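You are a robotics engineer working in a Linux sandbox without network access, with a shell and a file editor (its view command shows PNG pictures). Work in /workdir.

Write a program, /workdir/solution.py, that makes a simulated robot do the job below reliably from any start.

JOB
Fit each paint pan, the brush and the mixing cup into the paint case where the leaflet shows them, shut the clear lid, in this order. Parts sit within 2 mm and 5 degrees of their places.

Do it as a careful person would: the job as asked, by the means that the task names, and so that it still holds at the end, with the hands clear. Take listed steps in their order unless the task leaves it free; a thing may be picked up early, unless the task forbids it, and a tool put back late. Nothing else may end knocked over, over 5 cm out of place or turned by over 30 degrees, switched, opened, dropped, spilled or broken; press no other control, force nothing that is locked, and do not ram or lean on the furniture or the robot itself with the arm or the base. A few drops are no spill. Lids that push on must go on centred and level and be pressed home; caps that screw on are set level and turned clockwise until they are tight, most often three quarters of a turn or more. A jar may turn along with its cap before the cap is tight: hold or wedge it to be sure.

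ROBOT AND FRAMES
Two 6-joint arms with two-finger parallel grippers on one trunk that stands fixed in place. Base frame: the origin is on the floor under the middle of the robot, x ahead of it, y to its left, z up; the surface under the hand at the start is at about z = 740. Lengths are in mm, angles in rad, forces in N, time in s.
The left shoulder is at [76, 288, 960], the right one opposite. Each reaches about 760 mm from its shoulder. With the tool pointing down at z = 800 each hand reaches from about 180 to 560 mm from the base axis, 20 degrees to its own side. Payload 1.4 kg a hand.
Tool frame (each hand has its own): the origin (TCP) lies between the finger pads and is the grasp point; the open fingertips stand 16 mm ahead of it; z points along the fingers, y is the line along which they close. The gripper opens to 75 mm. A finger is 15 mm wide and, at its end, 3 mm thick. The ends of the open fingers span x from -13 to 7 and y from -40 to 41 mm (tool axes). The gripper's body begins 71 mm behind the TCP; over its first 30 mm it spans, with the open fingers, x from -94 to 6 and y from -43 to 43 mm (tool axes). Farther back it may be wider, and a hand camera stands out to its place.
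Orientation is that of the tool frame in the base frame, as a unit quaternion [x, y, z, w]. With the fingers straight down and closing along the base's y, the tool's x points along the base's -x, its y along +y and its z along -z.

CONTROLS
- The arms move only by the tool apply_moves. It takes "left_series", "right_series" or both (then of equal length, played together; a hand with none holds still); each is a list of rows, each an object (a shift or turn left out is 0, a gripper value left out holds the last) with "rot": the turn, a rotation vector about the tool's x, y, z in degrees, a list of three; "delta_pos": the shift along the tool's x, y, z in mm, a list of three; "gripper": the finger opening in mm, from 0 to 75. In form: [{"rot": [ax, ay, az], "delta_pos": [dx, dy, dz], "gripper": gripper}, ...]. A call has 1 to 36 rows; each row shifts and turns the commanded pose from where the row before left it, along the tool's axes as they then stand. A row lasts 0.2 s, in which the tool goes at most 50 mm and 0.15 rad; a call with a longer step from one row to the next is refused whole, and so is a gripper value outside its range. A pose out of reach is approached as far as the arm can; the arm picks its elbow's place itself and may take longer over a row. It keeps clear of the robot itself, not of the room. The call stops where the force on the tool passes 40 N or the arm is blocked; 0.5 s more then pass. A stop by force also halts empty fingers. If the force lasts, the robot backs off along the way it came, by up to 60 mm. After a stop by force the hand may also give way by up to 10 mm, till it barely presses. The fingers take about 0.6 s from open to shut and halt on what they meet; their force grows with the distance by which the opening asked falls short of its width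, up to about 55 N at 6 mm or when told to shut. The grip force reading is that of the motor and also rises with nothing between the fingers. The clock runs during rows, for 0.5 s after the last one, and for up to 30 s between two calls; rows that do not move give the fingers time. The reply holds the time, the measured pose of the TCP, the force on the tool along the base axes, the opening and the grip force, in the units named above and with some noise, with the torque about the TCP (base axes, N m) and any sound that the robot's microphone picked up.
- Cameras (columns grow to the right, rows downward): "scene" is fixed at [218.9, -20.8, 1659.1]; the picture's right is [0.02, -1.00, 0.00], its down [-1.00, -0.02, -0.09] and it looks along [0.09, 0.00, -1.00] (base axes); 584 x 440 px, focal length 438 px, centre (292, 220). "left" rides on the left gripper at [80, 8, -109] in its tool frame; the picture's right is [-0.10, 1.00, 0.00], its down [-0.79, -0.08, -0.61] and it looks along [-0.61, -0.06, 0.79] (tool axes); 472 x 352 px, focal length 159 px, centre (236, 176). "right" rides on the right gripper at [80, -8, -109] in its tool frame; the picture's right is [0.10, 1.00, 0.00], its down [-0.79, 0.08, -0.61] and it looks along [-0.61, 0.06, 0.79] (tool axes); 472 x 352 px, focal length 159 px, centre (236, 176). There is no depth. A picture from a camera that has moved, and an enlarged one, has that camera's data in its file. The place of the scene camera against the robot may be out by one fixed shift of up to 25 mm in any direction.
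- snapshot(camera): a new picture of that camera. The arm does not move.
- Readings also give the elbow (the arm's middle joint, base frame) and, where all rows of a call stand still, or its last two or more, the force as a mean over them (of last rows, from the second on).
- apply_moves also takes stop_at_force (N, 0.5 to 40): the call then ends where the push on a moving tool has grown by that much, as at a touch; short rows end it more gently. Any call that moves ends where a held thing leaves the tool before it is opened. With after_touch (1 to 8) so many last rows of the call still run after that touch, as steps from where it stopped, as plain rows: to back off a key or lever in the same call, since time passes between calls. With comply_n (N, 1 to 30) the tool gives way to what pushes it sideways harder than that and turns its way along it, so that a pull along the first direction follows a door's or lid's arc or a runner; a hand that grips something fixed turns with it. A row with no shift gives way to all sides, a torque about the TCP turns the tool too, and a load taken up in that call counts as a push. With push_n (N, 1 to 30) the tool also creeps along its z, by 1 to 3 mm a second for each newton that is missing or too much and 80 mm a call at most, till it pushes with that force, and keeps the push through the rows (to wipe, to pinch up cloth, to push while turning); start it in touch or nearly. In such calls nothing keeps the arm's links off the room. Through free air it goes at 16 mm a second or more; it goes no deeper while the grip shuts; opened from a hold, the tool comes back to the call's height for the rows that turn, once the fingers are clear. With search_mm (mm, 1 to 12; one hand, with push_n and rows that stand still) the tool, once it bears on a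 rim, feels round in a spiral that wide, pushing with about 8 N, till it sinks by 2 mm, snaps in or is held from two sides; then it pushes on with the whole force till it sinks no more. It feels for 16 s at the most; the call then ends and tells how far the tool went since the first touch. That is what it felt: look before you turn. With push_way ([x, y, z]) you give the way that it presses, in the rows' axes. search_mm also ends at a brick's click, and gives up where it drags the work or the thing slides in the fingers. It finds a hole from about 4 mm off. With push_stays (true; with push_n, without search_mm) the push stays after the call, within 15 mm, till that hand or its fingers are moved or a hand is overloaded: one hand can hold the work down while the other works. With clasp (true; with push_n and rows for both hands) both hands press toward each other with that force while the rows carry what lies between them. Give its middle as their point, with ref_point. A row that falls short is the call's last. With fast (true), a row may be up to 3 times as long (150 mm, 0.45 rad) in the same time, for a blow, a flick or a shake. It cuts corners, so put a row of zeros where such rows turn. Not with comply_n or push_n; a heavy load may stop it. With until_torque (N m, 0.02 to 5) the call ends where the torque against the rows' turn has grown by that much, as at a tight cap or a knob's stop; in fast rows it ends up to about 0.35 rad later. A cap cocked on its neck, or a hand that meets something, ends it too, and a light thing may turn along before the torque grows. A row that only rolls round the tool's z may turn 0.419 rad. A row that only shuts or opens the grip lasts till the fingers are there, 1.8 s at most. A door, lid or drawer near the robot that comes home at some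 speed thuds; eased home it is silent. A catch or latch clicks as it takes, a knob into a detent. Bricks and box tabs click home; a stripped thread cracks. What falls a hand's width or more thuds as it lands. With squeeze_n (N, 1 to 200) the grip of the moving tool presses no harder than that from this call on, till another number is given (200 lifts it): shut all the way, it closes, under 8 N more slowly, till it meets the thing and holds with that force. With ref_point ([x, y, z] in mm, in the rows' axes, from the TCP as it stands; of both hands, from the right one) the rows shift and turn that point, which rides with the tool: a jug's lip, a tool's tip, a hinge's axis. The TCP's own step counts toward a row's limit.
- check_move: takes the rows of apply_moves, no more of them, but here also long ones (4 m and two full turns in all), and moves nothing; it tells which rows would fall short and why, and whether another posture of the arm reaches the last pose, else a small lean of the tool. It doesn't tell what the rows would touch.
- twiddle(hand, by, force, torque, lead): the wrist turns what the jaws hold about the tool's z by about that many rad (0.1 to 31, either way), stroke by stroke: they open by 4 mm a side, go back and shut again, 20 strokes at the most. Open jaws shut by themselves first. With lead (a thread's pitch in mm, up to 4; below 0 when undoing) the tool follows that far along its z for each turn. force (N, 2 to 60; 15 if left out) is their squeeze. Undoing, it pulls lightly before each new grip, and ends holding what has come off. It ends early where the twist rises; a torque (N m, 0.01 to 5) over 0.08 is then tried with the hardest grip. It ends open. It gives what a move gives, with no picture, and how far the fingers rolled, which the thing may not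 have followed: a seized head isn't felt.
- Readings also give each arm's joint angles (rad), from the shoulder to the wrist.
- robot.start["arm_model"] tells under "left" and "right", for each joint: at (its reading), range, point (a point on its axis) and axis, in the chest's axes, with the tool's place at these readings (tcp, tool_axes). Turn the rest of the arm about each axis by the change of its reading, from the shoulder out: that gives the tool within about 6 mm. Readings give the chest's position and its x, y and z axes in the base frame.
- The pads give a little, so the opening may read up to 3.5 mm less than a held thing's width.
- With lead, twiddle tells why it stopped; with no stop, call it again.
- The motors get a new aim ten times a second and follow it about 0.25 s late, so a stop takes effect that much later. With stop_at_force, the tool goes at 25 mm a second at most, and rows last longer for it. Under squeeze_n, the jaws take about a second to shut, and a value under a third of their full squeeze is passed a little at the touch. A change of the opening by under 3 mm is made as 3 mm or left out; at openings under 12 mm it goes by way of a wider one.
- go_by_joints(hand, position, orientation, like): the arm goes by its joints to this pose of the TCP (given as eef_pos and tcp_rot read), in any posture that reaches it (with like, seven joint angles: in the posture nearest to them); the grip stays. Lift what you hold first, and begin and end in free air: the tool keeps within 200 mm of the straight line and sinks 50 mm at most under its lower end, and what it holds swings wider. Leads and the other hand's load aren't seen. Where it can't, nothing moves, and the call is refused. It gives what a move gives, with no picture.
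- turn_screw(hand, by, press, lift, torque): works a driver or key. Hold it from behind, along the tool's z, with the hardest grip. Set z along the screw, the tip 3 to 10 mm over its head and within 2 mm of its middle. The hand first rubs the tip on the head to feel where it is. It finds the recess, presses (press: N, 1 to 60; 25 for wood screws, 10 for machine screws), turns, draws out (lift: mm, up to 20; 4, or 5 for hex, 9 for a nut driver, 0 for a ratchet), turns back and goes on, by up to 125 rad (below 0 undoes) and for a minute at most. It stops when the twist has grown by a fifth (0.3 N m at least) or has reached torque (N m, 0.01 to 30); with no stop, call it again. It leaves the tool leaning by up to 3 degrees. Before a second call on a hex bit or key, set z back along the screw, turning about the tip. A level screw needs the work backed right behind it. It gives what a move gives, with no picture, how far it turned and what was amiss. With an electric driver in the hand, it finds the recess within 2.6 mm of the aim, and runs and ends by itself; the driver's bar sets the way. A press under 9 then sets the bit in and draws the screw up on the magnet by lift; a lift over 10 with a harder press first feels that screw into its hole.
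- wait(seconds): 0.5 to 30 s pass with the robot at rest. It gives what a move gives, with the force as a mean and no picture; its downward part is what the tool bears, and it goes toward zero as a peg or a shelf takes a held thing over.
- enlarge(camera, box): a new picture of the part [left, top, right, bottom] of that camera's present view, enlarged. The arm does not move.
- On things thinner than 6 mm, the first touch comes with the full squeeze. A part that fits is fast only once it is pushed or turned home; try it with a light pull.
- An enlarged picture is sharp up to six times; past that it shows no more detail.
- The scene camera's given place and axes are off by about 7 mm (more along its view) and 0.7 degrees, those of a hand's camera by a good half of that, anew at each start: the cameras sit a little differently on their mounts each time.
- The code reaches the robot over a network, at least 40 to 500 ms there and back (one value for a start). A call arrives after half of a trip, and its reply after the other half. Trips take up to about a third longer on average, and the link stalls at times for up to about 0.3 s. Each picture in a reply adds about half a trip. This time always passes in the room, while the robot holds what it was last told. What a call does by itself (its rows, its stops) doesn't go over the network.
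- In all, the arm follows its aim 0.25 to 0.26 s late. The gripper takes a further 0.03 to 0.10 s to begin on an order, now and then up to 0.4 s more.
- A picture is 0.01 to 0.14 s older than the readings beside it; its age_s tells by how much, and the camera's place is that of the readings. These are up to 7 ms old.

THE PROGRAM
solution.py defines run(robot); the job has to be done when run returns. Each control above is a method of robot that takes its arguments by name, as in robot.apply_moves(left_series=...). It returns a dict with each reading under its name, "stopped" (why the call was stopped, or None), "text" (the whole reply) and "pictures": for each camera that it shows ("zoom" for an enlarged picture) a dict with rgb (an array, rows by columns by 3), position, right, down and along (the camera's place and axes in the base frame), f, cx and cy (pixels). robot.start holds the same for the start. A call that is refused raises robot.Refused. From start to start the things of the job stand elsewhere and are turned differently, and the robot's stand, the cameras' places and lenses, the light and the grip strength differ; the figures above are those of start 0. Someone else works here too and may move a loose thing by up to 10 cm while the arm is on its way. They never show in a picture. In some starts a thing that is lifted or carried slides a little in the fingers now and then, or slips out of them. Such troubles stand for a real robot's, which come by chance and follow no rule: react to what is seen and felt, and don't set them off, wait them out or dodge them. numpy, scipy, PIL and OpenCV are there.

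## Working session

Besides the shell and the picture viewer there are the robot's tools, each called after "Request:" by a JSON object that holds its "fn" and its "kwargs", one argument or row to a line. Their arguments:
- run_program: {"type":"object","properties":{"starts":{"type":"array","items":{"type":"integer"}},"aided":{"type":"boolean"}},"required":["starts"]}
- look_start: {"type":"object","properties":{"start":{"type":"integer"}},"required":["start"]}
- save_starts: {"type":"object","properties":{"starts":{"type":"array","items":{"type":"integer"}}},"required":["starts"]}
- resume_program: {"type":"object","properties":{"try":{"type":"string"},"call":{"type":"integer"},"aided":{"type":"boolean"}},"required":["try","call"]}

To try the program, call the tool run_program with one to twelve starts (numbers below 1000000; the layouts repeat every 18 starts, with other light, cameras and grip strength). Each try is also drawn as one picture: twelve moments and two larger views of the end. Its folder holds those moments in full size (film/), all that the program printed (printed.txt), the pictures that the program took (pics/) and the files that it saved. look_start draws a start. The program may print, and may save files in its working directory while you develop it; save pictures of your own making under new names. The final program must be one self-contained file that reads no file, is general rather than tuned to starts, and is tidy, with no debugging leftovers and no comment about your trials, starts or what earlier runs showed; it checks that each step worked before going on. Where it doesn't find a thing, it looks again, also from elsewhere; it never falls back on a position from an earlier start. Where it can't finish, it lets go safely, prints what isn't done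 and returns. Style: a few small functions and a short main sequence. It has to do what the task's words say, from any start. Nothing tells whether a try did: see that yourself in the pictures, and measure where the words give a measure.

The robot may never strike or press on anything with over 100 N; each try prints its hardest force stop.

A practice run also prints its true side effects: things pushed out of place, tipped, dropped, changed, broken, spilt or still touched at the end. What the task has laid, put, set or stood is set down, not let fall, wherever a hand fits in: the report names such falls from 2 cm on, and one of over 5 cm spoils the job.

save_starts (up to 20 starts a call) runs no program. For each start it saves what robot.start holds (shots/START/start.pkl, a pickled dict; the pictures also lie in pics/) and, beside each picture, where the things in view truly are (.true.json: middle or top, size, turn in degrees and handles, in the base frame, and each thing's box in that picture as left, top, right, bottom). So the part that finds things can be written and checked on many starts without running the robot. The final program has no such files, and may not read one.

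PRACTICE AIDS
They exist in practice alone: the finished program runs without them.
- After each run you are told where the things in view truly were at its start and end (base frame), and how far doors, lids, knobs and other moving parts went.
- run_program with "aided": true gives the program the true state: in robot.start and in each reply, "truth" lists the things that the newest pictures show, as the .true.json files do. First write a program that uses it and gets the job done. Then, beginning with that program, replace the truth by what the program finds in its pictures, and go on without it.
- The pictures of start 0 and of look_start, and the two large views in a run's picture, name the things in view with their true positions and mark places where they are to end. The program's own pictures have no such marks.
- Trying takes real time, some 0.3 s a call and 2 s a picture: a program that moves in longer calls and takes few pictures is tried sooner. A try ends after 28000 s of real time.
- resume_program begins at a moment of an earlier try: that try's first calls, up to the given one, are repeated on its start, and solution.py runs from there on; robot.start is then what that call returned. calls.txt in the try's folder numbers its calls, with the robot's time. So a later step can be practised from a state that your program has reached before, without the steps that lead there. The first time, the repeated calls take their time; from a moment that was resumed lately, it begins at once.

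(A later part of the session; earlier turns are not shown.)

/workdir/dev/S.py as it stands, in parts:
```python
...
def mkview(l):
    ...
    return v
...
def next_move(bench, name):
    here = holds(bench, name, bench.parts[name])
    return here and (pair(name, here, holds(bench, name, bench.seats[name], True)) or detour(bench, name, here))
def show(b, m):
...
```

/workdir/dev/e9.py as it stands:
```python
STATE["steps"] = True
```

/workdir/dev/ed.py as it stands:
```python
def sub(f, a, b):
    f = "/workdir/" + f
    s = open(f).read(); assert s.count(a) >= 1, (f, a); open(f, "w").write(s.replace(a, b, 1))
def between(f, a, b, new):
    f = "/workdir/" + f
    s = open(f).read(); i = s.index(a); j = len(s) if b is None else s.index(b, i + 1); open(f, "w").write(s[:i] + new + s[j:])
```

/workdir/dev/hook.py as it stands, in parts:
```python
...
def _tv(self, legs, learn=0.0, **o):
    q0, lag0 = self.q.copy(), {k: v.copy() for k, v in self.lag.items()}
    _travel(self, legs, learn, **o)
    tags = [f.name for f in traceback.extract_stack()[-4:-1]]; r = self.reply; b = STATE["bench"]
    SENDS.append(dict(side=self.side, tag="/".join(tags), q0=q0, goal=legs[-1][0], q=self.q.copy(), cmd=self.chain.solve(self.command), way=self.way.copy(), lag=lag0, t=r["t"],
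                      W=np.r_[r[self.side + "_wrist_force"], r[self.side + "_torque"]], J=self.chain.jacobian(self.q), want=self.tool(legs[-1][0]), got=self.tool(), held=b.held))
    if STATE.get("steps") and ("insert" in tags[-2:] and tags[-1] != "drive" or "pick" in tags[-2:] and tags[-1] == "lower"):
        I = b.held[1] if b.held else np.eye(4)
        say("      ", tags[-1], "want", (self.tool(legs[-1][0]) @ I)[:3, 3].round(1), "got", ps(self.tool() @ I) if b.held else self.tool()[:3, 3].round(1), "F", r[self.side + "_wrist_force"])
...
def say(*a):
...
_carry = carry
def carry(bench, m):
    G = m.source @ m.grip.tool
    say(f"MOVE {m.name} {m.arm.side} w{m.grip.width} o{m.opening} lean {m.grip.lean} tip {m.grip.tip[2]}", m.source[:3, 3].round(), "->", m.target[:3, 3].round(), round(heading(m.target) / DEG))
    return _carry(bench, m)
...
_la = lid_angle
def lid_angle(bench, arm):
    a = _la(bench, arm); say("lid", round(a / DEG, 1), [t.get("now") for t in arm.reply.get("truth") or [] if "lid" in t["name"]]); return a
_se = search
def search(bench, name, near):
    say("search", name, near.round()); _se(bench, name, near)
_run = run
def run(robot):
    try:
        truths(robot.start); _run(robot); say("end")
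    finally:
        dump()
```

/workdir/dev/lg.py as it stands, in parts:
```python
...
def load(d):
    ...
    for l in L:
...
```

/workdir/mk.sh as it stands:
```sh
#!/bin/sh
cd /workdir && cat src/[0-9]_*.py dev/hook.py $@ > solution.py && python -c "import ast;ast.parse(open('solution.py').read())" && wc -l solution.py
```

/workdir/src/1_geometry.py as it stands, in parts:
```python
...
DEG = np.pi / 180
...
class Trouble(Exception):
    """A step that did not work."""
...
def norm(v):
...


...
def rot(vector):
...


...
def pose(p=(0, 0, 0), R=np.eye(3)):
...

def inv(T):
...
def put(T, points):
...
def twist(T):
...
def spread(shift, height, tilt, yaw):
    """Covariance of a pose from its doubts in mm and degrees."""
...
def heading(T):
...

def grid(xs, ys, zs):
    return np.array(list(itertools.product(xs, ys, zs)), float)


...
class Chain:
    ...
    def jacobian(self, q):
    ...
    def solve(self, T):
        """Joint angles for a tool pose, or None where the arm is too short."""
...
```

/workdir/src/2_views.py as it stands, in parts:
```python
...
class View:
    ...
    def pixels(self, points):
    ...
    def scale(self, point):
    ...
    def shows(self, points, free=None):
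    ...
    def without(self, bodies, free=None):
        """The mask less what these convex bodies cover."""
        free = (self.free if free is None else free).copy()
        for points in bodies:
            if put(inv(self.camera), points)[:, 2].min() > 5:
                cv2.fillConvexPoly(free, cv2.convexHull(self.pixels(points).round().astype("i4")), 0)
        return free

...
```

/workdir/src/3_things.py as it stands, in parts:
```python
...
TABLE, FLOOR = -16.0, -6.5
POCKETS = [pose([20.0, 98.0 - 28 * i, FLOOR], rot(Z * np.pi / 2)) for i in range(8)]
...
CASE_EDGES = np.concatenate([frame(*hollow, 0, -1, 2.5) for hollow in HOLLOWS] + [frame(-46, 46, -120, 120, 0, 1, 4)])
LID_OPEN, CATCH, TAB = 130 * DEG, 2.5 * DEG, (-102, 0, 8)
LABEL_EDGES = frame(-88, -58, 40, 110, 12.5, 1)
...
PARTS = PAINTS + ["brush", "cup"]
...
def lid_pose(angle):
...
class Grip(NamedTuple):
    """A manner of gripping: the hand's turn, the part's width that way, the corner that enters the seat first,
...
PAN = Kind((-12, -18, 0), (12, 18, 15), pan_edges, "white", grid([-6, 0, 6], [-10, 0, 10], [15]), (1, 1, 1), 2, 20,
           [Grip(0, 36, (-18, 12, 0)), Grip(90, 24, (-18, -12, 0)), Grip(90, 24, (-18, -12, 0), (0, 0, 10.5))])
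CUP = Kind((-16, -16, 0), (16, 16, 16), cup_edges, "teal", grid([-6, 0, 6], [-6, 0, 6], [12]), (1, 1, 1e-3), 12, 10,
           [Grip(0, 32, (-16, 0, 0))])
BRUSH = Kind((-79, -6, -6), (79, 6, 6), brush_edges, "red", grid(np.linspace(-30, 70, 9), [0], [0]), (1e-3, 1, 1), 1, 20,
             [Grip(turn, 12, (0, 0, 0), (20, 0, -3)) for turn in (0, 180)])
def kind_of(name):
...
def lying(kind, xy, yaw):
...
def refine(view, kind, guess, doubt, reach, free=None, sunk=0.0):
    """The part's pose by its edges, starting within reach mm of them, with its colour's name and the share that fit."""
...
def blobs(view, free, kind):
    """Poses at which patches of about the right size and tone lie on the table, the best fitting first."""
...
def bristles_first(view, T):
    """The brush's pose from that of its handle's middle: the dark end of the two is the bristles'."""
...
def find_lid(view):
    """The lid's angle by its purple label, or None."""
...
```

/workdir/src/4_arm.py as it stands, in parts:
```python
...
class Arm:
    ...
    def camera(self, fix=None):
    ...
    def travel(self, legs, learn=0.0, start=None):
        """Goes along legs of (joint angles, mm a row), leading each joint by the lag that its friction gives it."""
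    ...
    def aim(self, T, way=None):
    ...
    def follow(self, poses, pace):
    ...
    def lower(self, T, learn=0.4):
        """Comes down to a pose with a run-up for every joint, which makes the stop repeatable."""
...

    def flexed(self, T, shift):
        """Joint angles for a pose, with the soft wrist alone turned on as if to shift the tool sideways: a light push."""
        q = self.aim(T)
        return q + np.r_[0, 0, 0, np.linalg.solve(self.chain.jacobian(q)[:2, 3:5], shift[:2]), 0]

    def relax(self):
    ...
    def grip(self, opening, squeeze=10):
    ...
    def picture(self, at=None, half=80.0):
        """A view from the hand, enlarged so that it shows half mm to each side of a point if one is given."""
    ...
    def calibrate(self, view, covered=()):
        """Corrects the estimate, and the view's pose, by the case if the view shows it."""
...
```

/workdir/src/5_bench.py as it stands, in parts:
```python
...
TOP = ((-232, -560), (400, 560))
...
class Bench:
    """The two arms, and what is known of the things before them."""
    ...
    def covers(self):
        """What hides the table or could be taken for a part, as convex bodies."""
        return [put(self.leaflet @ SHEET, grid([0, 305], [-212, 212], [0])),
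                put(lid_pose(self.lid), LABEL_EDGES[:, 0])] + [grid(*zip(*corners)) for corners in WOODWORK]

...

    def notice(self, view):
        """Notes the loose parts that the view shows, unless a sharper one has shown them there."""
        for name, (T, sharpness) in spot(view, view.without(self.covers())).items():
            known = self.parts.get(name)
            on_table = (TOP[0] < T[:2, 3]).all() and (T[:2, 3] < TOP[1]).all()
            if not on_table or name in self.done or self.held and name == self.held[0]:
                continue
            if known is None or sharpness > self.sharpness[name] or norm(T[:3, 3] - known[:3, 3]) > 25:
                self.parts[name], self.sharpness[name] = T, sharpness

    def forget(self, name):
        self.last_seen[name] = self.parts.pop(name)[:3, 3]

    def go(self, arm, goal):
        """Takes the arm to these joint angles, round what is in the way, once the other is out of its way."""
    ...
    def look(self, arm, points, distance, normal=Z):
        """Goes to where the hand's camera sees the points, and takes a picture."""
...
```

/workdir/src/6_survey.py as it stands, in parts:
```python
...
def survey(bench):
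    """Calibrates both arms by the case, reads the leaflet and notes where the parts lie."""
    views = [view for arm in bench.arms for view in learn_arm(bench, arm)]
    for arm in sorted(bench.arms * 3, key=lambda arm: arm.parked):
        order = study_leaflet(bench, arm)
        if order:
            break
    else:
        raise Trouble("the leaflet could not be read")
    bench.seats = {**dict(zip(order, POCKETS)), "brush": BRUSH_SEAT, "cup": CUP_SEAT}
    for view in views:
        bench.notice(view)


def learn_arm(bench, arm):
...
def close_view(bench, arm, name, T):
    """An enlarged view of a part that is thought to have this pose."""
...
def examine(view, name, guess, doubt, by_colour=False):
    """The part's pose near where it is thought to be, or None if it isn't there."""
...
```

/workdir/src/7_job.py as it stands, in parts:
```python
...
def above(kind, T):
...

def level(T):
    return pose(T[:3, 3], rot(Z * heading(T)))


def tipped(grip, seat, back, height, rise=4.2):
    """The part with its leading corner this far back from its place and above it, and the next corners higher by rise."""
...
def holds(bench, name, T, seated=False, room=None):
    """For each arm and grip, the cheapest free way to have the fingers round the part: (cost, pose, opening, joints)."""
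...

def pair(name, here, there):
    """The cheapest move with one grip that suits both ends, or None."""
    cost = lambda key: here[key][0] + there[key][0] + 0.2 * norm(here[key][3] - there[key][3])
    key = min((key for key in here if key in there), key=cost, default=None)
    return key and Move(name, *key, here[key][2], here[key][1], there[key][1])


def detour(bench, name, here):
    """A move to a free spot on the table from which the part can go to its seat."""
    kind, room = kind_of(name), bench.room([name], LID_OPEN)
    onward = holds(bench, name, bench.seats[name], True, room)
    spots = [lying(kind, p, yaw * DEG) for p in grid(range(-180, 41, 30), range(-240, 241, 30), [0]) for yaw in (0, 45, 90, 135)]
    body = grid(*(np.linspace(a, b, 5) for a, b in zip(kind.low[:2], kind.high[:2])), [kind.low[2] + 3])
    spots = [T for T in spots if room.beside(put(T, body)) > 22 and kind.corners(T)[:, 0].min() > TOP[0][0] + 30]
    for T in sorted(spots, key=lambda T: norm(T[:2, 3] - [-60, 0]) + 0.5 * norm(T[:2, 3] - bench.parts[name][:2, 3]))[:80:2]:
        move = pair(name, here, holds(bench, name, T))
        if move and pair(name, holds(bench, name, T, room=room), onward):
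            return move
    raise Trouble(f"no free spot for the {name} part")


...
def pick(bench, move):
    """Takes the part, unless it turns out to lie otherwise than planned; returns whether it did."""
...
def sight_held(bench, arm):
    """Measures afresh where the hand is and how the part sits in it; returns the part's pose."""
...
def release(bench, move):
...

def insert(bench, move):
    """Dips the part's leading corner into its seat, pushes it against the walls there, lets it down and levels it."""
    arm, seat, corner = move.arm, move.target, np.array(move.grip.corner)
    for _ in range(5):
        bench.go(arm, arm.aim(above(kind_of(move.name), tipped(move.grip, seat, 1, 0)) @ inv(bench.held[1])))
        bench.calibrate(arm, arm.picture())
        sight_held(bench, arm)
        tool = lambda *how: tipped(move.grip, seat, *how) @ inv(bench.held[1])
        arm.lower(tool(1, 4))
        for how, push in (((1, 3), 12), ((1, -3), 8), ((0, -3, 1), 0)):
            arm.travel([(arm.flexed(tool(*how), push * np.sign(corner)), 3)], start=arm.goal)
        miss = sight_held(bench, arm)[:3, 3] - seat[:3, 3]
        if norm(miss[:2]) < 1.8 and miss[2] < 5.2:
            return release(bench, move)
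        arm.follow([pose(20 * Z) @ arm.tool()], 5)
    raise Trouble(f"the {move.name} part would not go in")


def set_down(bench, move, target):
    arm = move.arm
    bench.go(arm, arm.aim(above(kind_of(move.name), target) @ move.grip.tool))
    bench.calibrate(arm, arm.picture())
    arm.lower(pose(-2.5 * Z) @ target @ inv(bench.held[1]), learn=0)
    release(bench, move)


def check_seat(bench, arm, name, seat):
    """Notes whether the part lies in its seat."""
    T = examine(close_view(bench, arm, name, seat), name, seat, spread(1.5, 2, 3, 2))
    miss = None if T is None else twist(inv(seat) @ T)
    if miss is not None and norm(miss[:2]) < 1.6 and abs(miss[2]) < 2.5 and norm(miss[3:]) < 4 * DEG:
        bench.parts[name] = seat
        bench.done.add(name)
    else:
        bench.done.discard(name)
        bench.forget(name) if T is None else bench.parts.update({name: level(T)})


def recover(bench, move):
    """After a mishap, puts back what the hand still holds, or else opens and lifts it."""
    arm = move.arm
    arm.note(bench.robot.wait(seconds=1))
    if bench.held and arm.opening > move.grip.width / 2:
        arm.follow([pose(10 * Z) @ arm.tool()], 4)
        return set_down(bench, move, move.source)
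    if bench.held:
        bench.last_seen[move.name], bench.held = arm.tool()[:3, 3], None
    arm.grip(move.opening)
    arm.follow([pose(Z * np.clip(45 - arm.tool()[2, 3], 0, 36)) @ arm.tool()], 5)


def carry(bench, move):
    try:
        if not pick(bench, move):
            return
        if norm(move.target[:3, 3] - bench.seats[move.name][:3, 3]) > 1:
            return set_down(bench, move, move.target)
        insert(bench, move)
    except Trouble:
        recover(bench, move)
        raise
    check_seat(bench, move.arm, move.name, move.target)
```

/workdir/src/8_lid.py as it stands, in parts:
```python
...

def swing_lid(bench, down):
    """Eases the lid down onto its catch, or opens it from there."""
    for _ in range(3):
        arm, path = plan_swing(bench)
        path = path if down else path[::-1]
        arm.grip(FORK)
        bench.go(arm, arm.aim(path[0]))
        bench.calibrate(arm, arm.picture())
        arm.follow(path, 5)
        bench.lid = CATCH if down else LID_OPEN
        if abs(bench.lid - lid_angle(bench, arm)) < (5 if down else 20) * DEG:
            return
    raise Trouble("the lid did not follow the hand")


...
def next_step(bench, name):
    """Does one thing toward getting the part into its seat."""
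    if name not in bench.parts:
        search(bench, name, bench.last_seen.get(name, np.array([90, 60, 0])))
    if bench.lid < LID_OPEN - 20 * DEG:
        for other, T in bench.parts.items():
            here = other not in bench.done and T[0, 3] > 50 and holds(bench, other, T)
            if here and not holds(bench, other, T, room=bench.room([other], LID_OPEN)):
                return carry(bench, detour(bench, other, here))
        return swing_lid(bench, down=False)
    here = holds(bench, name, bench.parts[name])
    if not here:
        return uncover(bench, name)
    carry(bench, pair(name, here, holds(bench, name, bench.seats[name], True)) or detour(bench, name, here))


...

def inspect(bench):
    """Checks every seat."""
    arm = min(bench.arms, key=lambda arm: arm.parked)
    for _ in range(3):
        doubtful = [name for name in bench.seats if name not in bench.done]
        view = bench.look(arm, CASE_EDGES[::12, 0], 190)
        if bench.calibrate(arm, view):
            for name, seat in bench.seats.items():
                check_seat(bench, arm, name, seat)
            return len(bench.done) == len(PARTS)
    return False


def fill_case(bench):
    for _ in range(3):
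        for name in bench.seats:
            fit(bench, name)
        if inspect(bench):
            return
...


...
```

View /workdir/view/m.png

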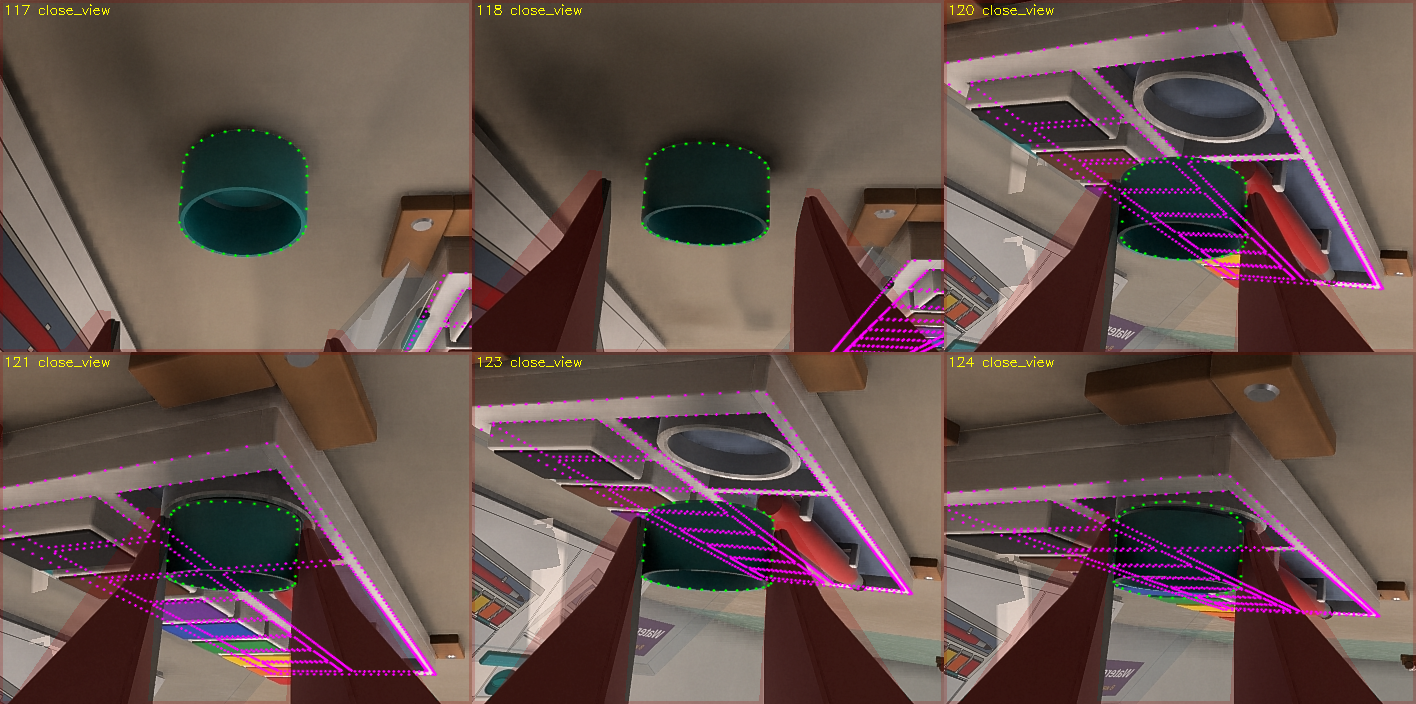

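```bash
cd /workdir; cat dev/t_plan.py; python - <<'E'
exec(open("dev/ed.py").read())
# --- insertion
sub("src/4_arm.py", '''    def flexed(self, T, shift):
        """Joint angles for a pose, with the soft wrist alone turned on as if to shift the tool sideways: a light push."""
        q = self.aim(T)
        return q + np.r_[0, 0, 0, np.linalg.solve(self.chain.jacobian(q)[:2, 3:5], shift[:2]), 0]
''', '''    def flex(self, shift):
        """The turn of the soft wrist that would shift the tool sideways, and so pushes lightly; and the rise it brings."""
        J = self.chain.jacobian(self.q)
        turn = np.r_[0, 0, 0, np.linalg.solve(J[:2, 3:5], shift[:2]), 0]
        return turn, J[2] @ turn
''')
between("src/7_job.py", "def insert(bench, move):", "def set_down", '''def slide_in(arm, move, inside):
    """Dips the part's leading corner into its seat, pushes it to one wall and then the other, lets it down and levels it."""
    tool = lambda *how: tipped(move.grip, move.target, *how) @ inv(inside)
    toward = np.sign(move.grip.corner[:2])
    dip = 4 - arm.flex(toward * (2.5, 1.5))[1]
    arm.lower(tool(1, dip))
    dip -= max(0, (arm.tool() - tool(1, dip))[2, 3])
    for how, push in (((1, dip), (11, 0)), ((1, dip), (5, 11)), ((1, -3), (7, 7)), ((0, -3, 1), (0, 0))):
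        arm.travel([(arm.aim(tool(*how)) + arm.flex(toward * push)[0], 3)], start=arm.goal)


def insert(bench, move):
    """Lets go of the part once it is seen to be down in its seat."""
    arm, seat = move.arm, move.target
    for _ in range(6):
        bench.go(arm, arm.aim(above(kind_of(move.name), tipped(move.grip, seat, 1, 0)) @ inv(bench.held[1])))
        bench.calibrate(arm, arm.picture())
        sight_held(bench, arm)
        slide_in(arm, move, bench.held[1])
        miss = sight_held(bench, arm)[:3, 3] - seat[:3, 3]
        if norm(miss[:2]) < 1.8 and miss[2] < 5.2:
            return release(bench, move)
        arm.follow([pose(20 * Z) @ arm.tool()], 5)
    raise Trouble(f"the {move.name} part would not go in")


''')
sub("src/3_things.py", "[Grip(0, 32, (-16, 0, 0))]", "[Grip(0, 32, (-11.3, -11.3, 0))]")
# --- masks
sub("src/2_views.py", '''            if put(inv(self.camera), points)[:, 2].min() > 5:
                cv2.fillConvexPoly(free, cv2.convexHull(self.pixels(points).round().astype("i4")), 0)
''', '''            ahead = points[put(inv(self.camera), points)[:, 2] > 8]
            if len(ahead) > 2:
                cv2.fillConvexPoly(free, cv2.convexHull(self.pixels(ahead).round().astype("i4")), 0)
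''')
sub("src/5_bench.py", "grid([0, 305], [-212, 212], [0])", "grid(np.linspace(0, 305, 9), np.linspace(-212, 212, 12), [0])")
sub("dev/hook.py", '''("insert" in tags[-2:] and tags[-1] != "drive" or''', '''("slide_in" in tags[-2:] or''')
E
grep -n "def \|^class" src/3_things.py | head -40; cat dev/t_spot.py
```

```text
exec(open("/workdir/dev/S.py").read())
import time
for s in eval(sys.argv[1]):
    b = fakebench(s); out = []; t = time.time()
    try:
        arm, path = plan_swing(b); out.append(f"lid {arm.side} {path[0][:3,2].round(2)} {path[-1][:3,2].round(2)}")
    except Trouble as e: out.append(f"FAIL {e}")
    for n in PARTS:
        if n not in b.parts: out.append(n + ":unknown"); continue
        for _ in range(3):
            try:
                m = next_move(b, n)
                if not m:
                    b.lid = 2.5 * DEG; here = holds(b, n, b.parts[n])
                    out.append(f"{n}:LID" if here else f"{n}:BLOCKED{b.parts[n][:2,3].round()}")
                    m = here and detour(b, n, here)
            except Trouble as e:
                out.append(f"FAIL {e}"); m = None
            if m and ('STAGE' in show(b, m) or abs(m.grip.lean) > 25 or m.grip.width == 24): out.append(show(b, m))
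            b.lid = LID_OPEN
            b.parts[n] = m.target if m else b.seats[n]
            if norm(b.parts[n][:3, 3] - b.seats[n][:3, 3]) < 1: break
    print(s, f"{time.time() - t:.0f}s", " | ".join(out), flush=True)
29:def lid_pose(angle):
33:def pan_edges(eye, sunk=0.0):
40:def cup_edges(eye, sunk=0.0):
49:def brush_edges(eye, sunk=0.0):
62:class Grip(NamedTuple):
72:    def tool(self):
76:class Kind(NamedTuple):
88:    def corners(self, T, margin=0.0):
100:def kind_of(name):
104:def lying(kind, xy, yaw):
108:def colour_costs(colour):
114:def colour_name(view, kind, T, free):
123:def refine(view, kind, guess, doubt, reach, free=None, sunk=0.0):
131:def blobs(view, free, kind):
154:def bristles_first(view, T):
162:def spot(view, free):
174:def find_case(view, doubt, free):
194:def find_lid(view):
207:def match_print(view, T, dark, blank, blur, doubt, n):
214:def find_leaflet(view):
223:def find_drawing(view, T):
235:def read_leaflet(view, T):
exec(open("/workdir/dev/S.py").read())
import time
seen = {}
for s, cam, v, o, P in startviews():
    t = time.time(); T, score = find_leaflet(v); order = read_leaflet(v, T); t1 = time.time() - t
    if cam == "scene": LF = T
    err = twist(inv(P["leaflet"] @ pose(R=rot(Z * np.pi / 2)) @ pose([-99.5, 0, 0])) @ T) * [1, 1, 1, 57, 57, 57] if "leaflet" in P else T[:3, 3]
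    bodies = [put(LF @ SHEET, grid([0, 305], [-212, 212], [0])), grid([-61, 61], [-133, 133], [-16, -10]), grid([-139, -111], [-64, 24], [-16, 3]), put(lid_pose(LID_OPEN), LABEL_EDGES[:, 0])]
    free = v.without(bodies)
    t = time.time(); F = spot(v, free); t2 = time.time() - t
    msg = []
    for n, (T, sh) in F.items():
        d = twist(inv(P[n]) @ T); k = kind_of(n); a = wrap(d[5], 2 * np.pi / k.turns) / DEG * (k is not CUP)
        if norm(d[:2]) > 5 or abs(a) > 5: msg.append(f"{n} {d[:2].round()} {a:.0f}")
        seen.setdefault(s, set()).add(n)
    miss = [n for n in P if n not in F and n not in ("case", "leaflet") and v.shows(kind_of(n).corners(P[n]), free).all()]
    print(s, cam, f"leaf {score:.2f}", err.round(), "ok" if order == PAINTS else order, f"{t1:.1f} {t2:.1f}", len(F), "BAD" * bool(msg), msg, "miss", miss)
print({s: set(PAINTS + ["cup", "brush"]) - v for s, v in seen.items()})
```

```bash
cd /workdir; python - <<'E'
exec(open("dev/ed.py").read())
between("src/3_things.py", "def spot(view, free):", "def find_case", '''def on_case(T):
    return (abs(T[:2, 3]) < (52, 126)).all()


def spot(view, free):
    """The parts that the view shows on the table or on the case, each as its name, pose and pixels to a mm."""
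    found = {}
    for kind in (PAN, CUP, BRUSH):
        for T in blobs(view, free, kind):
            if min(norm(T[:2, 3] - P[:2, 3]) for P in POCKETS) < 5:
                continue
            ray = view.camera[:3, 3] - T[:3, 3] - kind.high[2] * Z
            raised, doubt = pose(-TABLE * ray / ray[2]) @ T, spread(3, 1, 0.5, 5)
            if on_case(raised):
                T, ray, doubt = raised, ray @ T[:3, :3] / norm(ray), spread(3, 3, 5, 5)
                doubt[:3, :3] += 30 * np.outer(ray, ray)
            T, name, share = refine(view, kind, bristles_first(view, T) if kind is BRUSH else T, doubt, 4, free)
            if name in PARTS and kind_of(name) is kind and share > max(0.75, found.get(name, (0, 0))[1]):
                found[name] = (level(T) if on_case(T) else lying(kind, T[:3, 3], heading(T)), share)
    return [(name, T, view.scale(T[:3, 3])) for name, (T, _) in found.items()]


''')
sub("src/7_job.py", '''def level(T):
    return pose(T[:3, 3], rot(Z * heading(T)))


''', "")
sub("src/1_geometry.py", "def grid(", '''def level(T):
    return pose(T[:3, 3], rot(Z * heading(T)))


def grid(''')
E
cat > dev/t_spot2.py <<'E'
exec(open("/workdir/dev/S.py").read())
for run in sys.argv[1:]:
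    L = load(run)
    for i, l in enumerate(L):
        if l["f"] > 200 or l["leaflet"] is None: continue
        v = mkview(l)
        class B: leaflet, lid = l["leaflet"], l["lid"]
        free = v.without(Bench.covers(B))
        out = []
        for n, T, s in spot(v, free):
            if l["held"] and n == l["held"][0]: continue
            P = l["parts"].get(n)
            if on_case(T) or P is None or norm(P[:3, 3] - T[:3, 3]) > 12:
                d = None if P is None else (T[:3, 3] - P[:3, 3]).round()
                out.append(f"{n} {d if P is not None and norm(d) < 12 else 'AT' + str(T[:3, 3].round())}")
        if out: print(i + 1, l["tag"].split("/")[-1], v.camera[:3, 3].round(), out)
E
python dev/t_spot2.py runs/016_start10 runs/016_start2 | cut -c1-260 | head -90
```

```text
13 pick [-171.  -48.  150.] ['yellow AT[-155. -154.  -16.]']
20 pick [-51. 260. 164.] ['brush AT[-37. 332. -10.]']
30 insert [ 19. 157. 116.] ['orange [-0.  0. -2.]']
33 insert [ 19. 156. 112.] ['orange [-0. -0. -2.]']
36 insert [ 20. 157. 113.] ['orange [-0.  0. -2.]']
39 insert [ 17. 157. 112.] ['orange [-0. -0. -2.]']
54 look [-238.  116.  207.] ['blue AT[-111.   65.  -16.]', 'yellow [-5.  4.  2.]', 'green [-4.  3.  3.]', 'orange [-3.  3.  2.]']
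67 insert [  21. -149.  136.] ['yellow [-0.  1.  2.]']
71 pick [-152.  -81.  130.] ['yellow AT[ 8. 37.  1.]']
76 insert [  16. -154.  150.] ['blue [-0.  2.  2.]', 'yellow [-0.  0.  2.]']
79 insert [  20. -159.  149.] ['blue [0. 2. 2.]']
82 insert [  20. -159.  147.] ['blue [0. 2. 2.]']
85 insert [  19. -156.  149.] ['blue [-0.  2.  2.]', 'yellow [0. 1. 2.]']
88 insert [  20. -158.  148.] ['blue [-0.  2.  2.]']
92 look [ -38. -182.  188.] ['brown [-0. -2.  1.]', 'purple [-4. -4. 10.]']
98 look [  33. -117.  102.] ['black AT[-85. 182. -16.]', 'red [ 1. -2.  1.]', 'yellow [0. 1. 1.]', 'orange AT[15. 58. -2.]', 'blue [0. 3. 0.]']
100 pick [-55. 295. 116.] ['orange AT[15. 81. -2.]', 'red [-3.  5.  2.]', 'yellow AT[15. 56. -2.]']
103 insert [22. 30. 97.] ['brown [-0. -1. -2.]', 'purple [ 0. -0. -2.]']
112 insert [-14.  79. 147.] ['blue [ 1.  0. -3.]', 'purple [-0.  2. -1.]']
116 pick [  88. -281.   86.] ['brown AT[  10. -131.  -16.]', 'purple AT[ 25. -82.   4.]']
119 insert [ -90. -214.   73.] ['black AT[  12. -106.   -2.]']
122 insert [ -92. -220.   53.] ['black AT[   7. -113.   -1.]']
125 insert [ -85. -213.   67.] ['black AT[  11. -108.   -2.]', 'brush AT[-26.   7.   7.]']
128 set_down [  85. -285.   87.] ['brown AT[ 24. -81.  -2.]', 'black [ 4. -7.  4.]']
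129 pick [  85. -284.   85.] ['brown AT[  10. -131.  -16.]', 'purple AT[ 24. -60.  -1.]']
132 insert [ -90. -213.   76.] ['black AT[  11. -106.   -1.]']
136 look [ 27. -74. 173.] ['yellow [ 0. -1. -1.]', 'orange [1. 0. 4.]', 'brush [ 0. -0.  1.]']
147 swing_lid [ 34.  73. 184.] ['purple [-0. -0. -4.]', 'brown [ 0. -0. -3.]', 'brush AT[-25. -13.  -2.]']
148 look [-41.  83. 217.] ['blue [ 1.  1. -1.]', 'purple [ 1.  1. -2.]', 'black AT[ 19. -71.  -5.]']
149 look [-75.  81. 208.] ['blue [ 1.  1. -1.]', 'green [ 2.  1. -2.]', 'purple [ 0.  1. -0.]']
15 look [-46. 117. 247.] ['red AT[-187.   78.  -16.]']
32 insert [ 10. 174. 134.] ['red [-0.  0. -3.]']
36 pick [  91. -301.   91.] ['brown AT[  10. -132.  -16.]']
39 insert [ 22. -90. 114.] ['orange [-5.  5.  9.]']
43 look [-89. 158. 201.] ['yellow AT[21. 43. -8.]', 'orange [ 1.  1. -2.]', 'brown AT[-202.  -92.  -16.]']
45 look [-92. 113. 181.] ['orange [ 2.  0. -4.]', 'yellow AT[21. 43. -9.]']
49 look [ 72. 206. 187.] ['yellow AT[20. 43. -8.]', 'red [-1. -1. -3.]', 'orange [-1.  0. -3.]']
51 look [ 15. 163. 197.] ['yellow AT[ 20.  42. -11.]']
53 look [-27. -39. 209.] ['yellow AT[ 21.  42. -11.]', 'orange [ 1.  0. -3.]']
65 look [-158.   80.  175.] ['orange [ 2.  0. -3.]', 'yellow AT[21. 42. -9.]']
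67 look [-110.   28.  213.] ['yellow AT[ 22.  42. -10.]', 'orange [ 2.  0. -3.]']
69 look [ -12. -121.  195.] ['yellow AT[19. 44. -4.]']
```

```bash
cd /workdir; python - <<'E'
exec(open("dev/ed.py").read())
sub("src/3_things.py", "return (abs(T[:2, 3]) < (52, 126)).all()", "return (abs(T[:2, 3]) < (55, 129)).all()")
sub("src/3_things.py", '''            if min(norm(T[:2, 3] - P[:2, 3]) for P in POCKETS) < 5:
                continue
            ray = view.camera[:3, 3] - T[:3, 3] - kind.high[2] * Z
''', '''            ray = view.camera[:3, 3] - T[:3, 3] - kind.high[2] * Z
            if ray[2] < 0.4 * norm(ray) or min(norm(T[:2, 3] - P[:2, 3]) for P in POCKETS) < 5:
                continue
''')
between("src/5_bench.py", "    def notice(self, view):", "    def forget", '''    def notice(self, view, sought=None):
        """Notes the loose parts that the view shows, if they are new, have moved or show more sharply than before."""
        free = view.without(self.covers())
        for name, T, sharpness in spot(view, free):
            near = [other for other, P in self.parts.items() if norm(P[:3, 3] - T[:3, 3]) < 16]
            taken = name in self.done or self.held and name == self.held[0]
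            on_table = (TOP[0] < T[:2, 3]).all() and (T[:2, 3] < TOP[1]).all() and not on_case(T)
            if taken or not (on_table or name == sought and on_case(T)) or set(near) - {name}:
                continue
            moved = not near and (name not in self.parts or view.shows(self.parts[name][None, :3, 3], free)[0])
            if moved or near and sharpness > self.sharpness[name]:
                self.parts[name], self.sharpness[name] = T, sharpness

''')
sub("src/6_survey.py", '''        bench.notice(view)
        bench.notice(arm.picture(centre, 150))
''', '''        bench.notice(view, name)
        bench.notice(arm.picture(centre, 150), name)
''')
# planning
sub("src/7_job.py", '''def pair(name, here, there):''', '''def best_of(found):
    return {key: hold for key, hold in found.items() if hold[0] < min(other[0] for other in found.values()) + 3}


def pair(name, here, there):''')
sub("src/7_job.py", '''"""A move to a free spot on the table from which the part can go to its seat."""''', '''"""A move to a free spot on the table from which the part can go to its seat, or None."""''')
sub("src/7_job.py", "onward = holds(bench, name, bench.seats[name], True, room)", "onward = best_of(holds(bench, name, bench.seats[name], True, room))")
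sub("src/7_job.py", '''            return move
    raise Trouble(f"no free spot for the {name} part")
''', '''            return move
    return None
''')
between("src/7_job.py", "def check_seat(", "def recover", '''def in_seat(bench, arm, name):
    """Whether the hand's camera shows the part in its seat."""
    seat = bench.seats[name]
    T = examine(close_view(bench, arm, name, seat), name, seat, spread(1.5, 2, 3, 2))
    miss = twist(inv(seat) @ T) if T is not None else np.full(6, np.inf)
    return norm(miss[:2]) < 1.6 and abs(miss[2]) < 2.5 and norm(miss[3:]) < 4 * DEG


def check_seat(bench, name):
    """Notes the part as done if it shows in its seat, from where the hand is or else from above."""
    arm, seat = min(bench.arms, key=lambda arm: arm.parked), bench.seats[name]
    for afresh in (False, True):
        if afresh:
            bench.calibrate(arm, bench.look(arm, seat[:3, 3] + grid([-30, 30], [-50, 0, 50], [0]), 160))
        if in_seat(bench, arm, name):
            bench.parts[name] = seat
            bench.done.add(name)
            return True
    return False


''')
between("src/7_job.py", "def carry(bench, move):", None, '''def carry(bench, move):
    if move is None:
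        raise Trouble("no way to move a part")
    try:
        if not pick(bench, move):
            return
        if on_case(move.target):
            insert(bench, move)
        else:
            set_down(bench, move, move.target)
    except Trouble:
        recover(bench, move)
        raise
''')
sub("src/8_lid.py", '''np.array([90, 60, 0])))
''', '''np.array([90, 60, 0])))
    if on_case(bench.parts[name]) and check_seat(bench, name):
        return None
''')
sub("src/8_lid.py", '''    carry(bench, pair(name, here, holds(bench, name, bench.seats[name], True)) or detour(bench, name, here))
''', '''    there = holds(bench, name, bench.seats[name], True)
    return carry(bench, pair(name, here, best_of(there)) or detour(bench, name, here) or pair(name, here, there))
''')
between("src/8_lid.py", "def inspect(bench):", "def fill_case", '''def inspect(bench):
    """Looks at every seat once more; returns whether all parts are in theirs."""
    arm = min(bench.arms, key=lambda arm: arm.parked)
    bench.calibrate(arm, bench.look(arm, CASE_EDGES[::12, 0], 190))
    bench.done = {name for name in bench.seats if in_seat(bench, arm, name)}
    return all([name in bench.done or check_seat(bench, name) for name in bench.seats])


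''')
sub("dev/S.py", '''    return here and (pair(name, here, holds(bench, name, bench.seats[name], True)) or detour(bench, name, here))''',
'''    there = holds(bench, name, bench.seats[name], True)
    return here and (pair(name, here, best_of(there)) or detour(bench, name, here) or pair(name, here, there))''')
E
(python dev/t_plan.py "range(0,9)" > /tmp/p1.txt 2>&1 &) ; timeout 560 python dev/t_plan.py "range(9,18)" > /tmp/p2.txt 2>&1; sleep 5; cat /tmp/p1.txt /tmp/p2.txt | sed -e 's/lid \(left\|right\) \[[^]]*\] \[[^]]*\]/\1/' -e 's/  */ /g'
```

```text
0 12s left | red:LID | red:r w24 o40 l12 g8 STAGE[-90. 60.] | orange:LID | orange:r w36 o52 l30 g8 STAGE[-90. 60.] | brush:r w12 o28 l-12 g3 STAGE[-120. -120.]
1 17s right | red:r w24 o40 l12 g8 | yellow:r w24h o40 l-30 g7 STAGE[-180. -90.] | green:l w36 o48 l-36 g8 STAGE[-120. 120.]
2 13s left | red:l w36 o52 l-30 g6 | yellow:r w36 o52 l30 g8 STAGE[-90. 60.] | brown:r w24h o40 l-30 g7 STAGE[-180. -90.]
3 10s left | red:r w36 o52 l42 g8 STAGE[-90. 60.] | purple:r w36 o52 l0 g8 STAGE[-120. -120.] | brush:r w12 o28 l0 g3 STAGE[ -90. -150.]
4 10s right | red:r w36 o52 l0 g8 STAGE[-120. -120.] | red:l w24 o40 l12 g8 | yellow:r w36 o52 l0 g8 STAGE[-120. -120.] | black:l w36 o52 l30 g8
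5 13s right | red:l w24 o40 l22 g8 | yellow:r w36 o52 l0 g8 STAGE[-120. -120.] | green:LID | green:l w36 o52 l30 g8 STAGE[-120. -120.] | purple:LID | purple:r w24 o40 l30 g8 STAGE[-120. -120.] | black:l w36 o52 l30 g8 | brush:l w12 o28 l0 g3 STAGE[-90. 150.]
6 8s left | red:l w24 o40 l12 g8 | yellow:r w36 o48 l36 g6 STAGE[-90. 60.] | purple:r w24 o40 l0 g8 STAGE[ -60. -180.]
9 11s left | yellow:r w36 o52 l0 g8 STAGE[-120. -120.] | green:l w24 o40 l30 g8 STAGE[-60. 180.]
10 6s left
11 10s right | red:r w24 o40 l12 g8 | purple:LID | purple:r w36 o52 l12 g8 STAGE[-90. 60.] | black:l w36 o52 l12 g8 STAGE[-90. 60.]
12 10s left | red:r w36 o44 l30 g2 STAGE[-120. -120.] | yellow:r w24 o40 l0 g8 STAGE[-120. -120.]
13 9s left | red:l w24 o40 l0 g8 | orange:LID | orange:l w36 o52 l22 g8 STAGE[-90. 60.] | brush:l w12 o28 l-22 g3 STAGE[-120. 120.]
14 9s left | red:l w24 o40 l0 g8 | yellow:r w36 o52 l0 g8 STAGE[ -30. -180.]
15 11s left | red:r w36 o52 l0 g8 STAGE[-180. 30.] | purple:r w36 o52 l30 g8 STAGE[-90. 60.]
16 12s right | red:r w36 o52 l0 g8 STAGE[ -90. -180.] | red:l w24 o40 l22 g8 | brown:l w24 o40 l0 g8 STAGE[-90. 60.] | black:l w36 o52 l30 g8 | brush:r w12 o28 l0 g3 STAGE[-120. -120.]
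17 8s left | red:r w36 o52 l36 g8 STAGE[ -30. -180.] | red:l w24 o40 l36 g8 | yellow:r w36 o52 l12 g8 STAGE[-120. -120.] | green:l w36 o52 l30 g8 | purple:l w36 o52 l36 g8 | brown:l w24h o40 l30 g11 | black:l w24h o40 l36 g10 | cup:r w32 o48 l42 g8 STAGE[ 0. -180.]
```

```bash
cd /workdir; cat /tmp/p1.txt | tail -2 | sed -e 's/lid \(left\|right\) \[[^]]*\] \[[^]]*\]/\1/' -e 's/  */ /g'; python - <<'E'
exec(open("dev/ed.py").read())
between("src/8_lid.py", "def lid_angle(bench, arm):", "def swing_lid", '''def lid_angle(bench, arm):
    """Measures how far the lid stands open."""
    label = np.concatenate([put(lid_pose(angle), LABEL_EDGES[::10, 0]) for angle in (0, LID_OPEN)])
    for _ in range(4):
        view = bench.look(arm, np.r_[label, CASE_EDGES[::25, 0]], 220, rot(-Y * 50 * DEG) @ Z)
        angle = find_lid(view) if bench.calibrate(arm, view) else None
        if angle is not None and angle < 10 * DEG:
            view = arm.picture(np.array([-10, 50, 0]), 95)
            angle = find_lid(view) if bench.calibrate(arm, view) else None
        if angle is not None:
            bench.lid = angle
            return angle
    raise Trouble("the lid's label is not in sight")


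''')
sub("dev/hook.py", '''say(f"MOVE {m.name}''', '''if m is None: return _carry(bench, m)
    say(f"MOVE {m.name}''')
sub("dev/hook.py", '''    G = m.source @ m.grip.tool
''', '')
E
./mk.sh dev/e9.py
```

```text
7 10s left | red:l w24 o40 l0 g8 | purple:r w24 o40 l0 g8 STAGE[ -30. -180.] | cup:r w32 o48 l42 g8 STAGE[ 30. -180.]
8 15s left | red:r w24 o40 l0 g8 STAGE[ 0. -180.] | red:l w24 o40 l22 g8 | yellow:r w36 o52 l0 g8 STAGE[-120. -120.] | green:l w24 o40 l-22 g7 STAGE[-90. 60.] | purple:l w24 o40 l0 g8 STAGE[-90. 60.] | brown:l w36 o52 l-36 g7 STAGE[-90. 60.]
1503 solution.py
```

Request:
{"fn": "run_program", "kwargs": {
  "starts": [2,4],
  "aided": true
}}

```text
start 2: the program ran to its end; ended at 960 s after 384 calls; force stops 0; side effects: none; picture: runs/017_start2/film.png
truly, at the start (base frame, mm): red paint pan middle [228.0, 178.0, 747.0], turned 28.0 degrees; orange paint pan middle [367.0, 303.0, 747.0], turned 79.0 degrees; yellow paint pan middle [508.0, -58.0, 747.0], turned -94.0 degrees; green paint pan middle [283.0, 266.0, 747.0], turned 55.0 degrees; blue paint pan middle [488.0, 371.0, 747.0], turned -43.0 degrees; purple paint pan middle [379.0, -191.0, 747.0], turned 147.0 degrees; brown paint pan middle [213.0, 8.0, 747.0], turned 60.0 degrees; black paint pan middle [354.0, 450.0, 747.0], turned -80.0 degrees; paint brush middle [231.0, 427.0, 746.0], turned 112.0 degrees; mixing cup middle [318.0, -161.0, 748.0], turned 64.0 degrees; clear lid middle [501.0, 100.0, 787.0], turned to 130.0 degrees (shut 0.0, open 130.0); paint case middle [415.0, 100.0, 749.0], turned -90.0 degrees; leaflet middle [684.0, 100.0, 873.0], turned -90.0 degrees
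truly, at the end (base frame, mm): red paint pan middle [435.0, 198.0, 756.0], turned -90.0 degrees; orange paint pan middle [435.0, 170.0, 756.0], turned -90.0 degrees; yellow paint pan middle [434.0, 142.0, 756.0], turned -90.0 degrees; green paint pan middle [434.0, 115.0, 756.0], turned -90.0 degrees; blue paint pan middle [435.0, 87.0, 756.0], turned -90.0 degrees; purple paint pan middle [435.0, 59.0, 756.0], turned 90.0 degrees; brown paint pan middle [435.0, 30.0, 756.0], turned -90.0 degrees; black paint pan middle [434.0, 2.0, 756.0], turned 90.0 degrees; paint brush middle [391.0, 128.0, 758.0], turned -90.0 degrees; mixing cup middle [391.0, 14.0, 757.0], turned 32.0 degrees; clear lid middle [414.0, 100.0, 765.0], turned to -0.0 degrees (shut 0.0, open 130.0); paint case middle [414.0, 100.0, 749.0], turned -90.0 degrees
truly, parts that move: clear lid turns from 0 (shut) to 130 (open) degrees: 130 at the start, -0 to 130 on the way, -0 at the end
lt [-10.   -9.7] F [-1.4, -1.3, 2.6]
[839s #109]        slide_in want [-29. -92.  -7.] got [-23.5 -84.9  -1. ] yaw -1.6 tilt [-10.1 -10.2] F [1.2, 0.5, 3.6]
[844s #109]        slide_in want [-23.3 -86.3  -8.7] got [-23.7 -85.2  -5.7] yaw -0.5 tilt [-2.4 -3.1] F [-8.0, -7.4, 1.0]
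[844s #110]   cal right False [ 0.  0. -0.  0.  0.  0.]
[844s #110]    sight_held cup [-23.5 -85.7  -5.2] yaw -0.8 tilt [-10.   -1.2] | guess [-23.7 -85.2  -5.7] sh 0.72 op 31.0 true [-23. -87.  -6.] yaw 32.0 tilt 6.0
[849s #111]   cal right False [ 0.  0. -0.  0.  0.  0.]
[849s #111]    in_seat cup [-23.7 -86.   -8.7] yaw -0.0 tilt [-3.4 -0.3] | guess [-23.  -86.   -6.5] sh 0.83 op 40.0 true [-23. -86.  -7.] yaw 32.0 tilt 0.0
[866s #113]   cal right False [-0.  0.  0.  0.  0.  0.]
[866s #113]    in_seat red [20.4 98.  -6.3] yaw 90.2 tilt [0.4 0.7] | guess [20.  98.  -6.5] sh 1.00 op 75.0 true [21. 98. -7.] yaw -90.0 tilt 0.0
[866s #114]    in_seat orange [20.1 69.7 -6.4] yaw 90.2 tilt [0.5 0.7] | guess [20.  70.  -6.5] sh 1.00 op 75.0 true [21. 70. -7.] yaw -90.0 tilt 0.0
[866s #115]    in_seat yellow [19.9 41.8 -6.5] yaw 90.0 tilt [0.9 0.5] | guess [20.  42.  -6.5] sh 1.00 op 75.0 true [20. 42. -7.] yaw -90.0 tilt 0.0
[866s #116]    in_seat green [20.1 14.  -6.2] yaw 89.9 tilt [0.2 0.3] | guess [20.  14.  -6.5] sh 1.00 op 75.0 true [21. 15. -7.] yaw -90.0 tilt 0.0
[866s #117]    in_seat blue [ 20.2 -13.9  -6.7] yaw 89.7 tilt [-0.3  0.2] | guess [ 20.  -14.   -6.5] sh 1.00 op 75.0 true [ 21. -13.  -7.] yaw -90.0 tilt 0.0
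[866s #118]    in_seat purple [ 20.3 -41.9  -6.5] yaw 90.2 tilt [-0.1  0.4] | guess [ 20.  -42.   -6.5] sh 1.00 op 75.0 true [ 21. -41.  -7.] yaw 90.0 tilt 0.0
[866s #119]    in_seat brown [ 20.1 -69.8  -6.5] yaw 90.2 tilt [ 0.2 -0.2] | guess [ 20.  -70.   -6.5] sh 1.00 op 75.0 true [ 21. -70.  -7.] yaw -90.0 tilt 0.0
[866s #120]    in_seat black [ 20.1 -97.7  -6.5] yaw 90.2 tilt [ 0.  -0.3] | guess [ 20.  -98.   -6.5] sh 1.00 op 75.0 true [ 21. -98.  -7.] yaw 90.0 tilt 0.0
[866s #121]    in_seat brush [-23.3  27.4   2.7] yaw -90.6 tilt [-0.  -1.7] | guess [-23.   27.2   2. ] sh 1.00 op 75.0 true [-23.  28.  -5.] yaw -90.0 tilt 11.0
[866s #122]    in_seat cup [-23.2 -86.   -7. ] yaw -0.0 tilt [0.5 0.4] | guess [-23.  -86.   -6.5] sh 0.86 op 75.0 true [-23. -86.  -7.] yaw 32.0 tilt 0.0
[914s #125] lid 1.8 [2.5]
[938s #126]   cal left False [ 0. -0.  0.  0.  0.  0.]
[945s #128] lid -0.5 [-0.0]
Done: all parts are in their places and the lid is shut.
[960s #128] end

start 4: the program ran to its end; ended at 891 s after 356 calls; force stops 0; side effects: none; picture: runs/017_start4/film.png
truly, at the start (base frame, mm): red paint pan middle [415.0, -240.0, 747.0], turned -28.0 degrees; orange paint pan middle [346.0, 118.0, 747.0], turned -9.0 degrees; yellow paint pan middle [402.0, -176.0, 747.0], turned -44.0 degrees; green paint pan middle [382.0, 26.0, 747.0], turned 139.0 degrees; blue paint pan middle [309.0, 211.0, 747.0], turned 37.0 degrees; purple paint pan middle [477.0, -303.0, 747.0], turned 7.0 degrees; brown paint pan middle [465.0, 193.0, 747.0], turned 41.0 degrees; black paint pan middle [397.0, 361.0, 747.0], turned -126.0 degrees; paint brush middle [572.0, -205.0, 746.0], turned 84.0 degrees; mixing cup middle [272.0, -121.0, 748.0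], turned 94.0 degrees; clear lid middle [551.0, 0.0, 787.0], turned to 130.0 degrees (shut 0.0, open 130.0); paint case middle [465.0, 0.0, 749.0], turned -90.0 degrees; leaflet middle [717.0, 42.0, 873.0], turned -93.0 degrees
truly, at the end (base frame, mm): red paint pan middle [484.0, 97.0, 756.0], turned 90.0 degrees; orange paint pan middle [485.0, 69.0, 756.0], turned -90.0 degrees; yellow paint pan middle [485.0, 41.0, 756.0], turned -90.0 degrees; green paint pan middle [485.0, 14.0, 756.0], turned 90.0 degrees; blue paint pan middle [484.0, -14.0, 756.0], turned -90.0 degrees; purple paint pan middle [485.0, -42.0, 756.0], turned 90.0 degrees; brown paint pan middle [485.0, -71.0, 756.0], turned -90.0 degrees; black paint pan middle [484.0, -99.0, 756.0], turned 90.0 degrees; paint brush middle [441.0, 26.0, 758.0], turned -90.0 degrees; mixing cup middle [441.0, -86.0, 757.0], turned 28.0 degrees; clear lid middle [464.0, -1.0, 765.0], turned to -0.0 degrees (shut 0.0, open 130.0)
truly, parts that move: clear lid turns from 0 (shut) to 130 (open) degrees: 130 at the start, -0 to 130 on the way, -0 at the end
[784s #99]   cal right False [ 0.  0. -0.  0.  0.  0.]
[784s #99]    sight_held cup [-23.8 -86.1  -2.6] yaw -0.5 tilt [-7.8 -4.7] | guess [-22.9 -86.2  -4.4] sh 0.74 op 31.3 true [-23. -86.  -4.] yaw 28.0 tilt 3.0
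[790s #100]    in_seat cup [-23.  -86.2  -7.3] yaw 0.0 tilt [-3.4  1.2] | guess [-23.  -86.   -6.5] sh 0.86 op 40.3 true [-23. -86.  -7.] yaw 28.0 tilt 0.0
[795s #102]   cal right False [ 0. -0. -0.  0.  0.  0.]
[795s #102]    in_seat red [19.7 98.1 -6.7] yaw 90.0 tilt [-0.1  0. ] | guess [20.  98.  -6.5] sh 1.00 op 74.9 true [20. 98. -7.] yaw 90.0 tilt 0.0
[795s #103]   cal right False [ 0. -0. -0.  0.  0.  0.]
[795s #103]    in_seat orange [20.3 70.1 -7. ] yaw 89.7 tilt [-0.2  0.5] | guess [20.  70.  -6.5] sh 1.00 op 74.9 true [21. 70. -7.] yaw -90.0 tilt 0.0
[795s #104]   cal right False [ 0. -0. -0.  0.  0.  0.]
[795s #104]    in_seat yellow [20.1 41.9 -6.9] yaw 90.1 tilt [-0.2  0.3] | guess [20.  42.  -6.5] sh 1.00 op 74.9 true [21. 42. -7.] yaw -90.0 tilt 0.0
[795s #105]   cal right False [ 0. -0. -0.  0.  0.  0.]
[795s #105]    in_seat green [19.9 14.  -6.8] yaw 89.7 tilt [-0.  0.] | guess [20.  14.  -6.5] sh 1.00 op 74.9 true [21. 14. -7.] yaw 90.0 tilt 0.0
[795s #106]   cal right False [ 0. -0. -0.  0.  0.  0.]
[795s #106]    in_seat blue [ 19.7 -14.1  -6.8] yaw 89.8 tilt [-0.  -0.2] | guess [ 20.  -14.   -6.5] sh 1.00 op 74.9 true [ 20. -14.  -7.] yaw -90.0 tilt 0.0
[795s #107]   cal right False [ 0. -0. -0.  0.  0.  0.]
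[795s #107]    in_seat purple [ 19.5 -41.9  -6.5] yaw 90.0 tilt [ 0.2 -0.3] | guess [ 20.  -42.   -6.5] sh 1.00 op 74.9 true [ 20. -41.  -7.] yaw 90.0 tilt 0.0
[795s #108]   cal right False [ 0. -0. -0.  0.  0.  0.]
[795s #108]    in_seat brown [ 19.1 -70.2  -6.1] yaw 90.0 tilt [ 0.5 -0.4] | guess [ 20.  -70.   -6.5] sh 1.00 op 74.9 true [ 20. -70.  -7.] yaw -90.0 tilt 0.0
[795s #109]   cal right False [ 0. -0. -0.  0.  0.  0.]
[795s #109]    in_seat black [ 19.1 -98.2  -6.3] yaw 89.7 tilt [0.4 0. ] | guess [ 20.  -98.   -6.5] sh 1.00 op 74.9 true [ 20. -98.  -7.] yaw 90.0 tilt 0.0
[795s #110]    in_seat brush [-22.7  27.1   0.5] yaw -89.1 tilt [ 0.  -1.6] | guess [-23.   27.2   2. ] sh 0.99 op 74.9 true [-23.  27.  -6.] yaw -90.0 tilt 34.0
[795s #111]    in_seat cup [-23.4 -85.9  -6.9] yaw -0.0 tilt [-2.6 -0.2] | guess [-23.  -86.   -6.5] sh 0.84 op 74.9 true [-23. -86.  -7.] yaw 28.0 tilt 0.0
[847s #114] lid 2.3 [2.6]
[881s #116] lid -0.3 [-0.0]
Done: all parts are in their places and the lid is shut.
[891s #116] end
```

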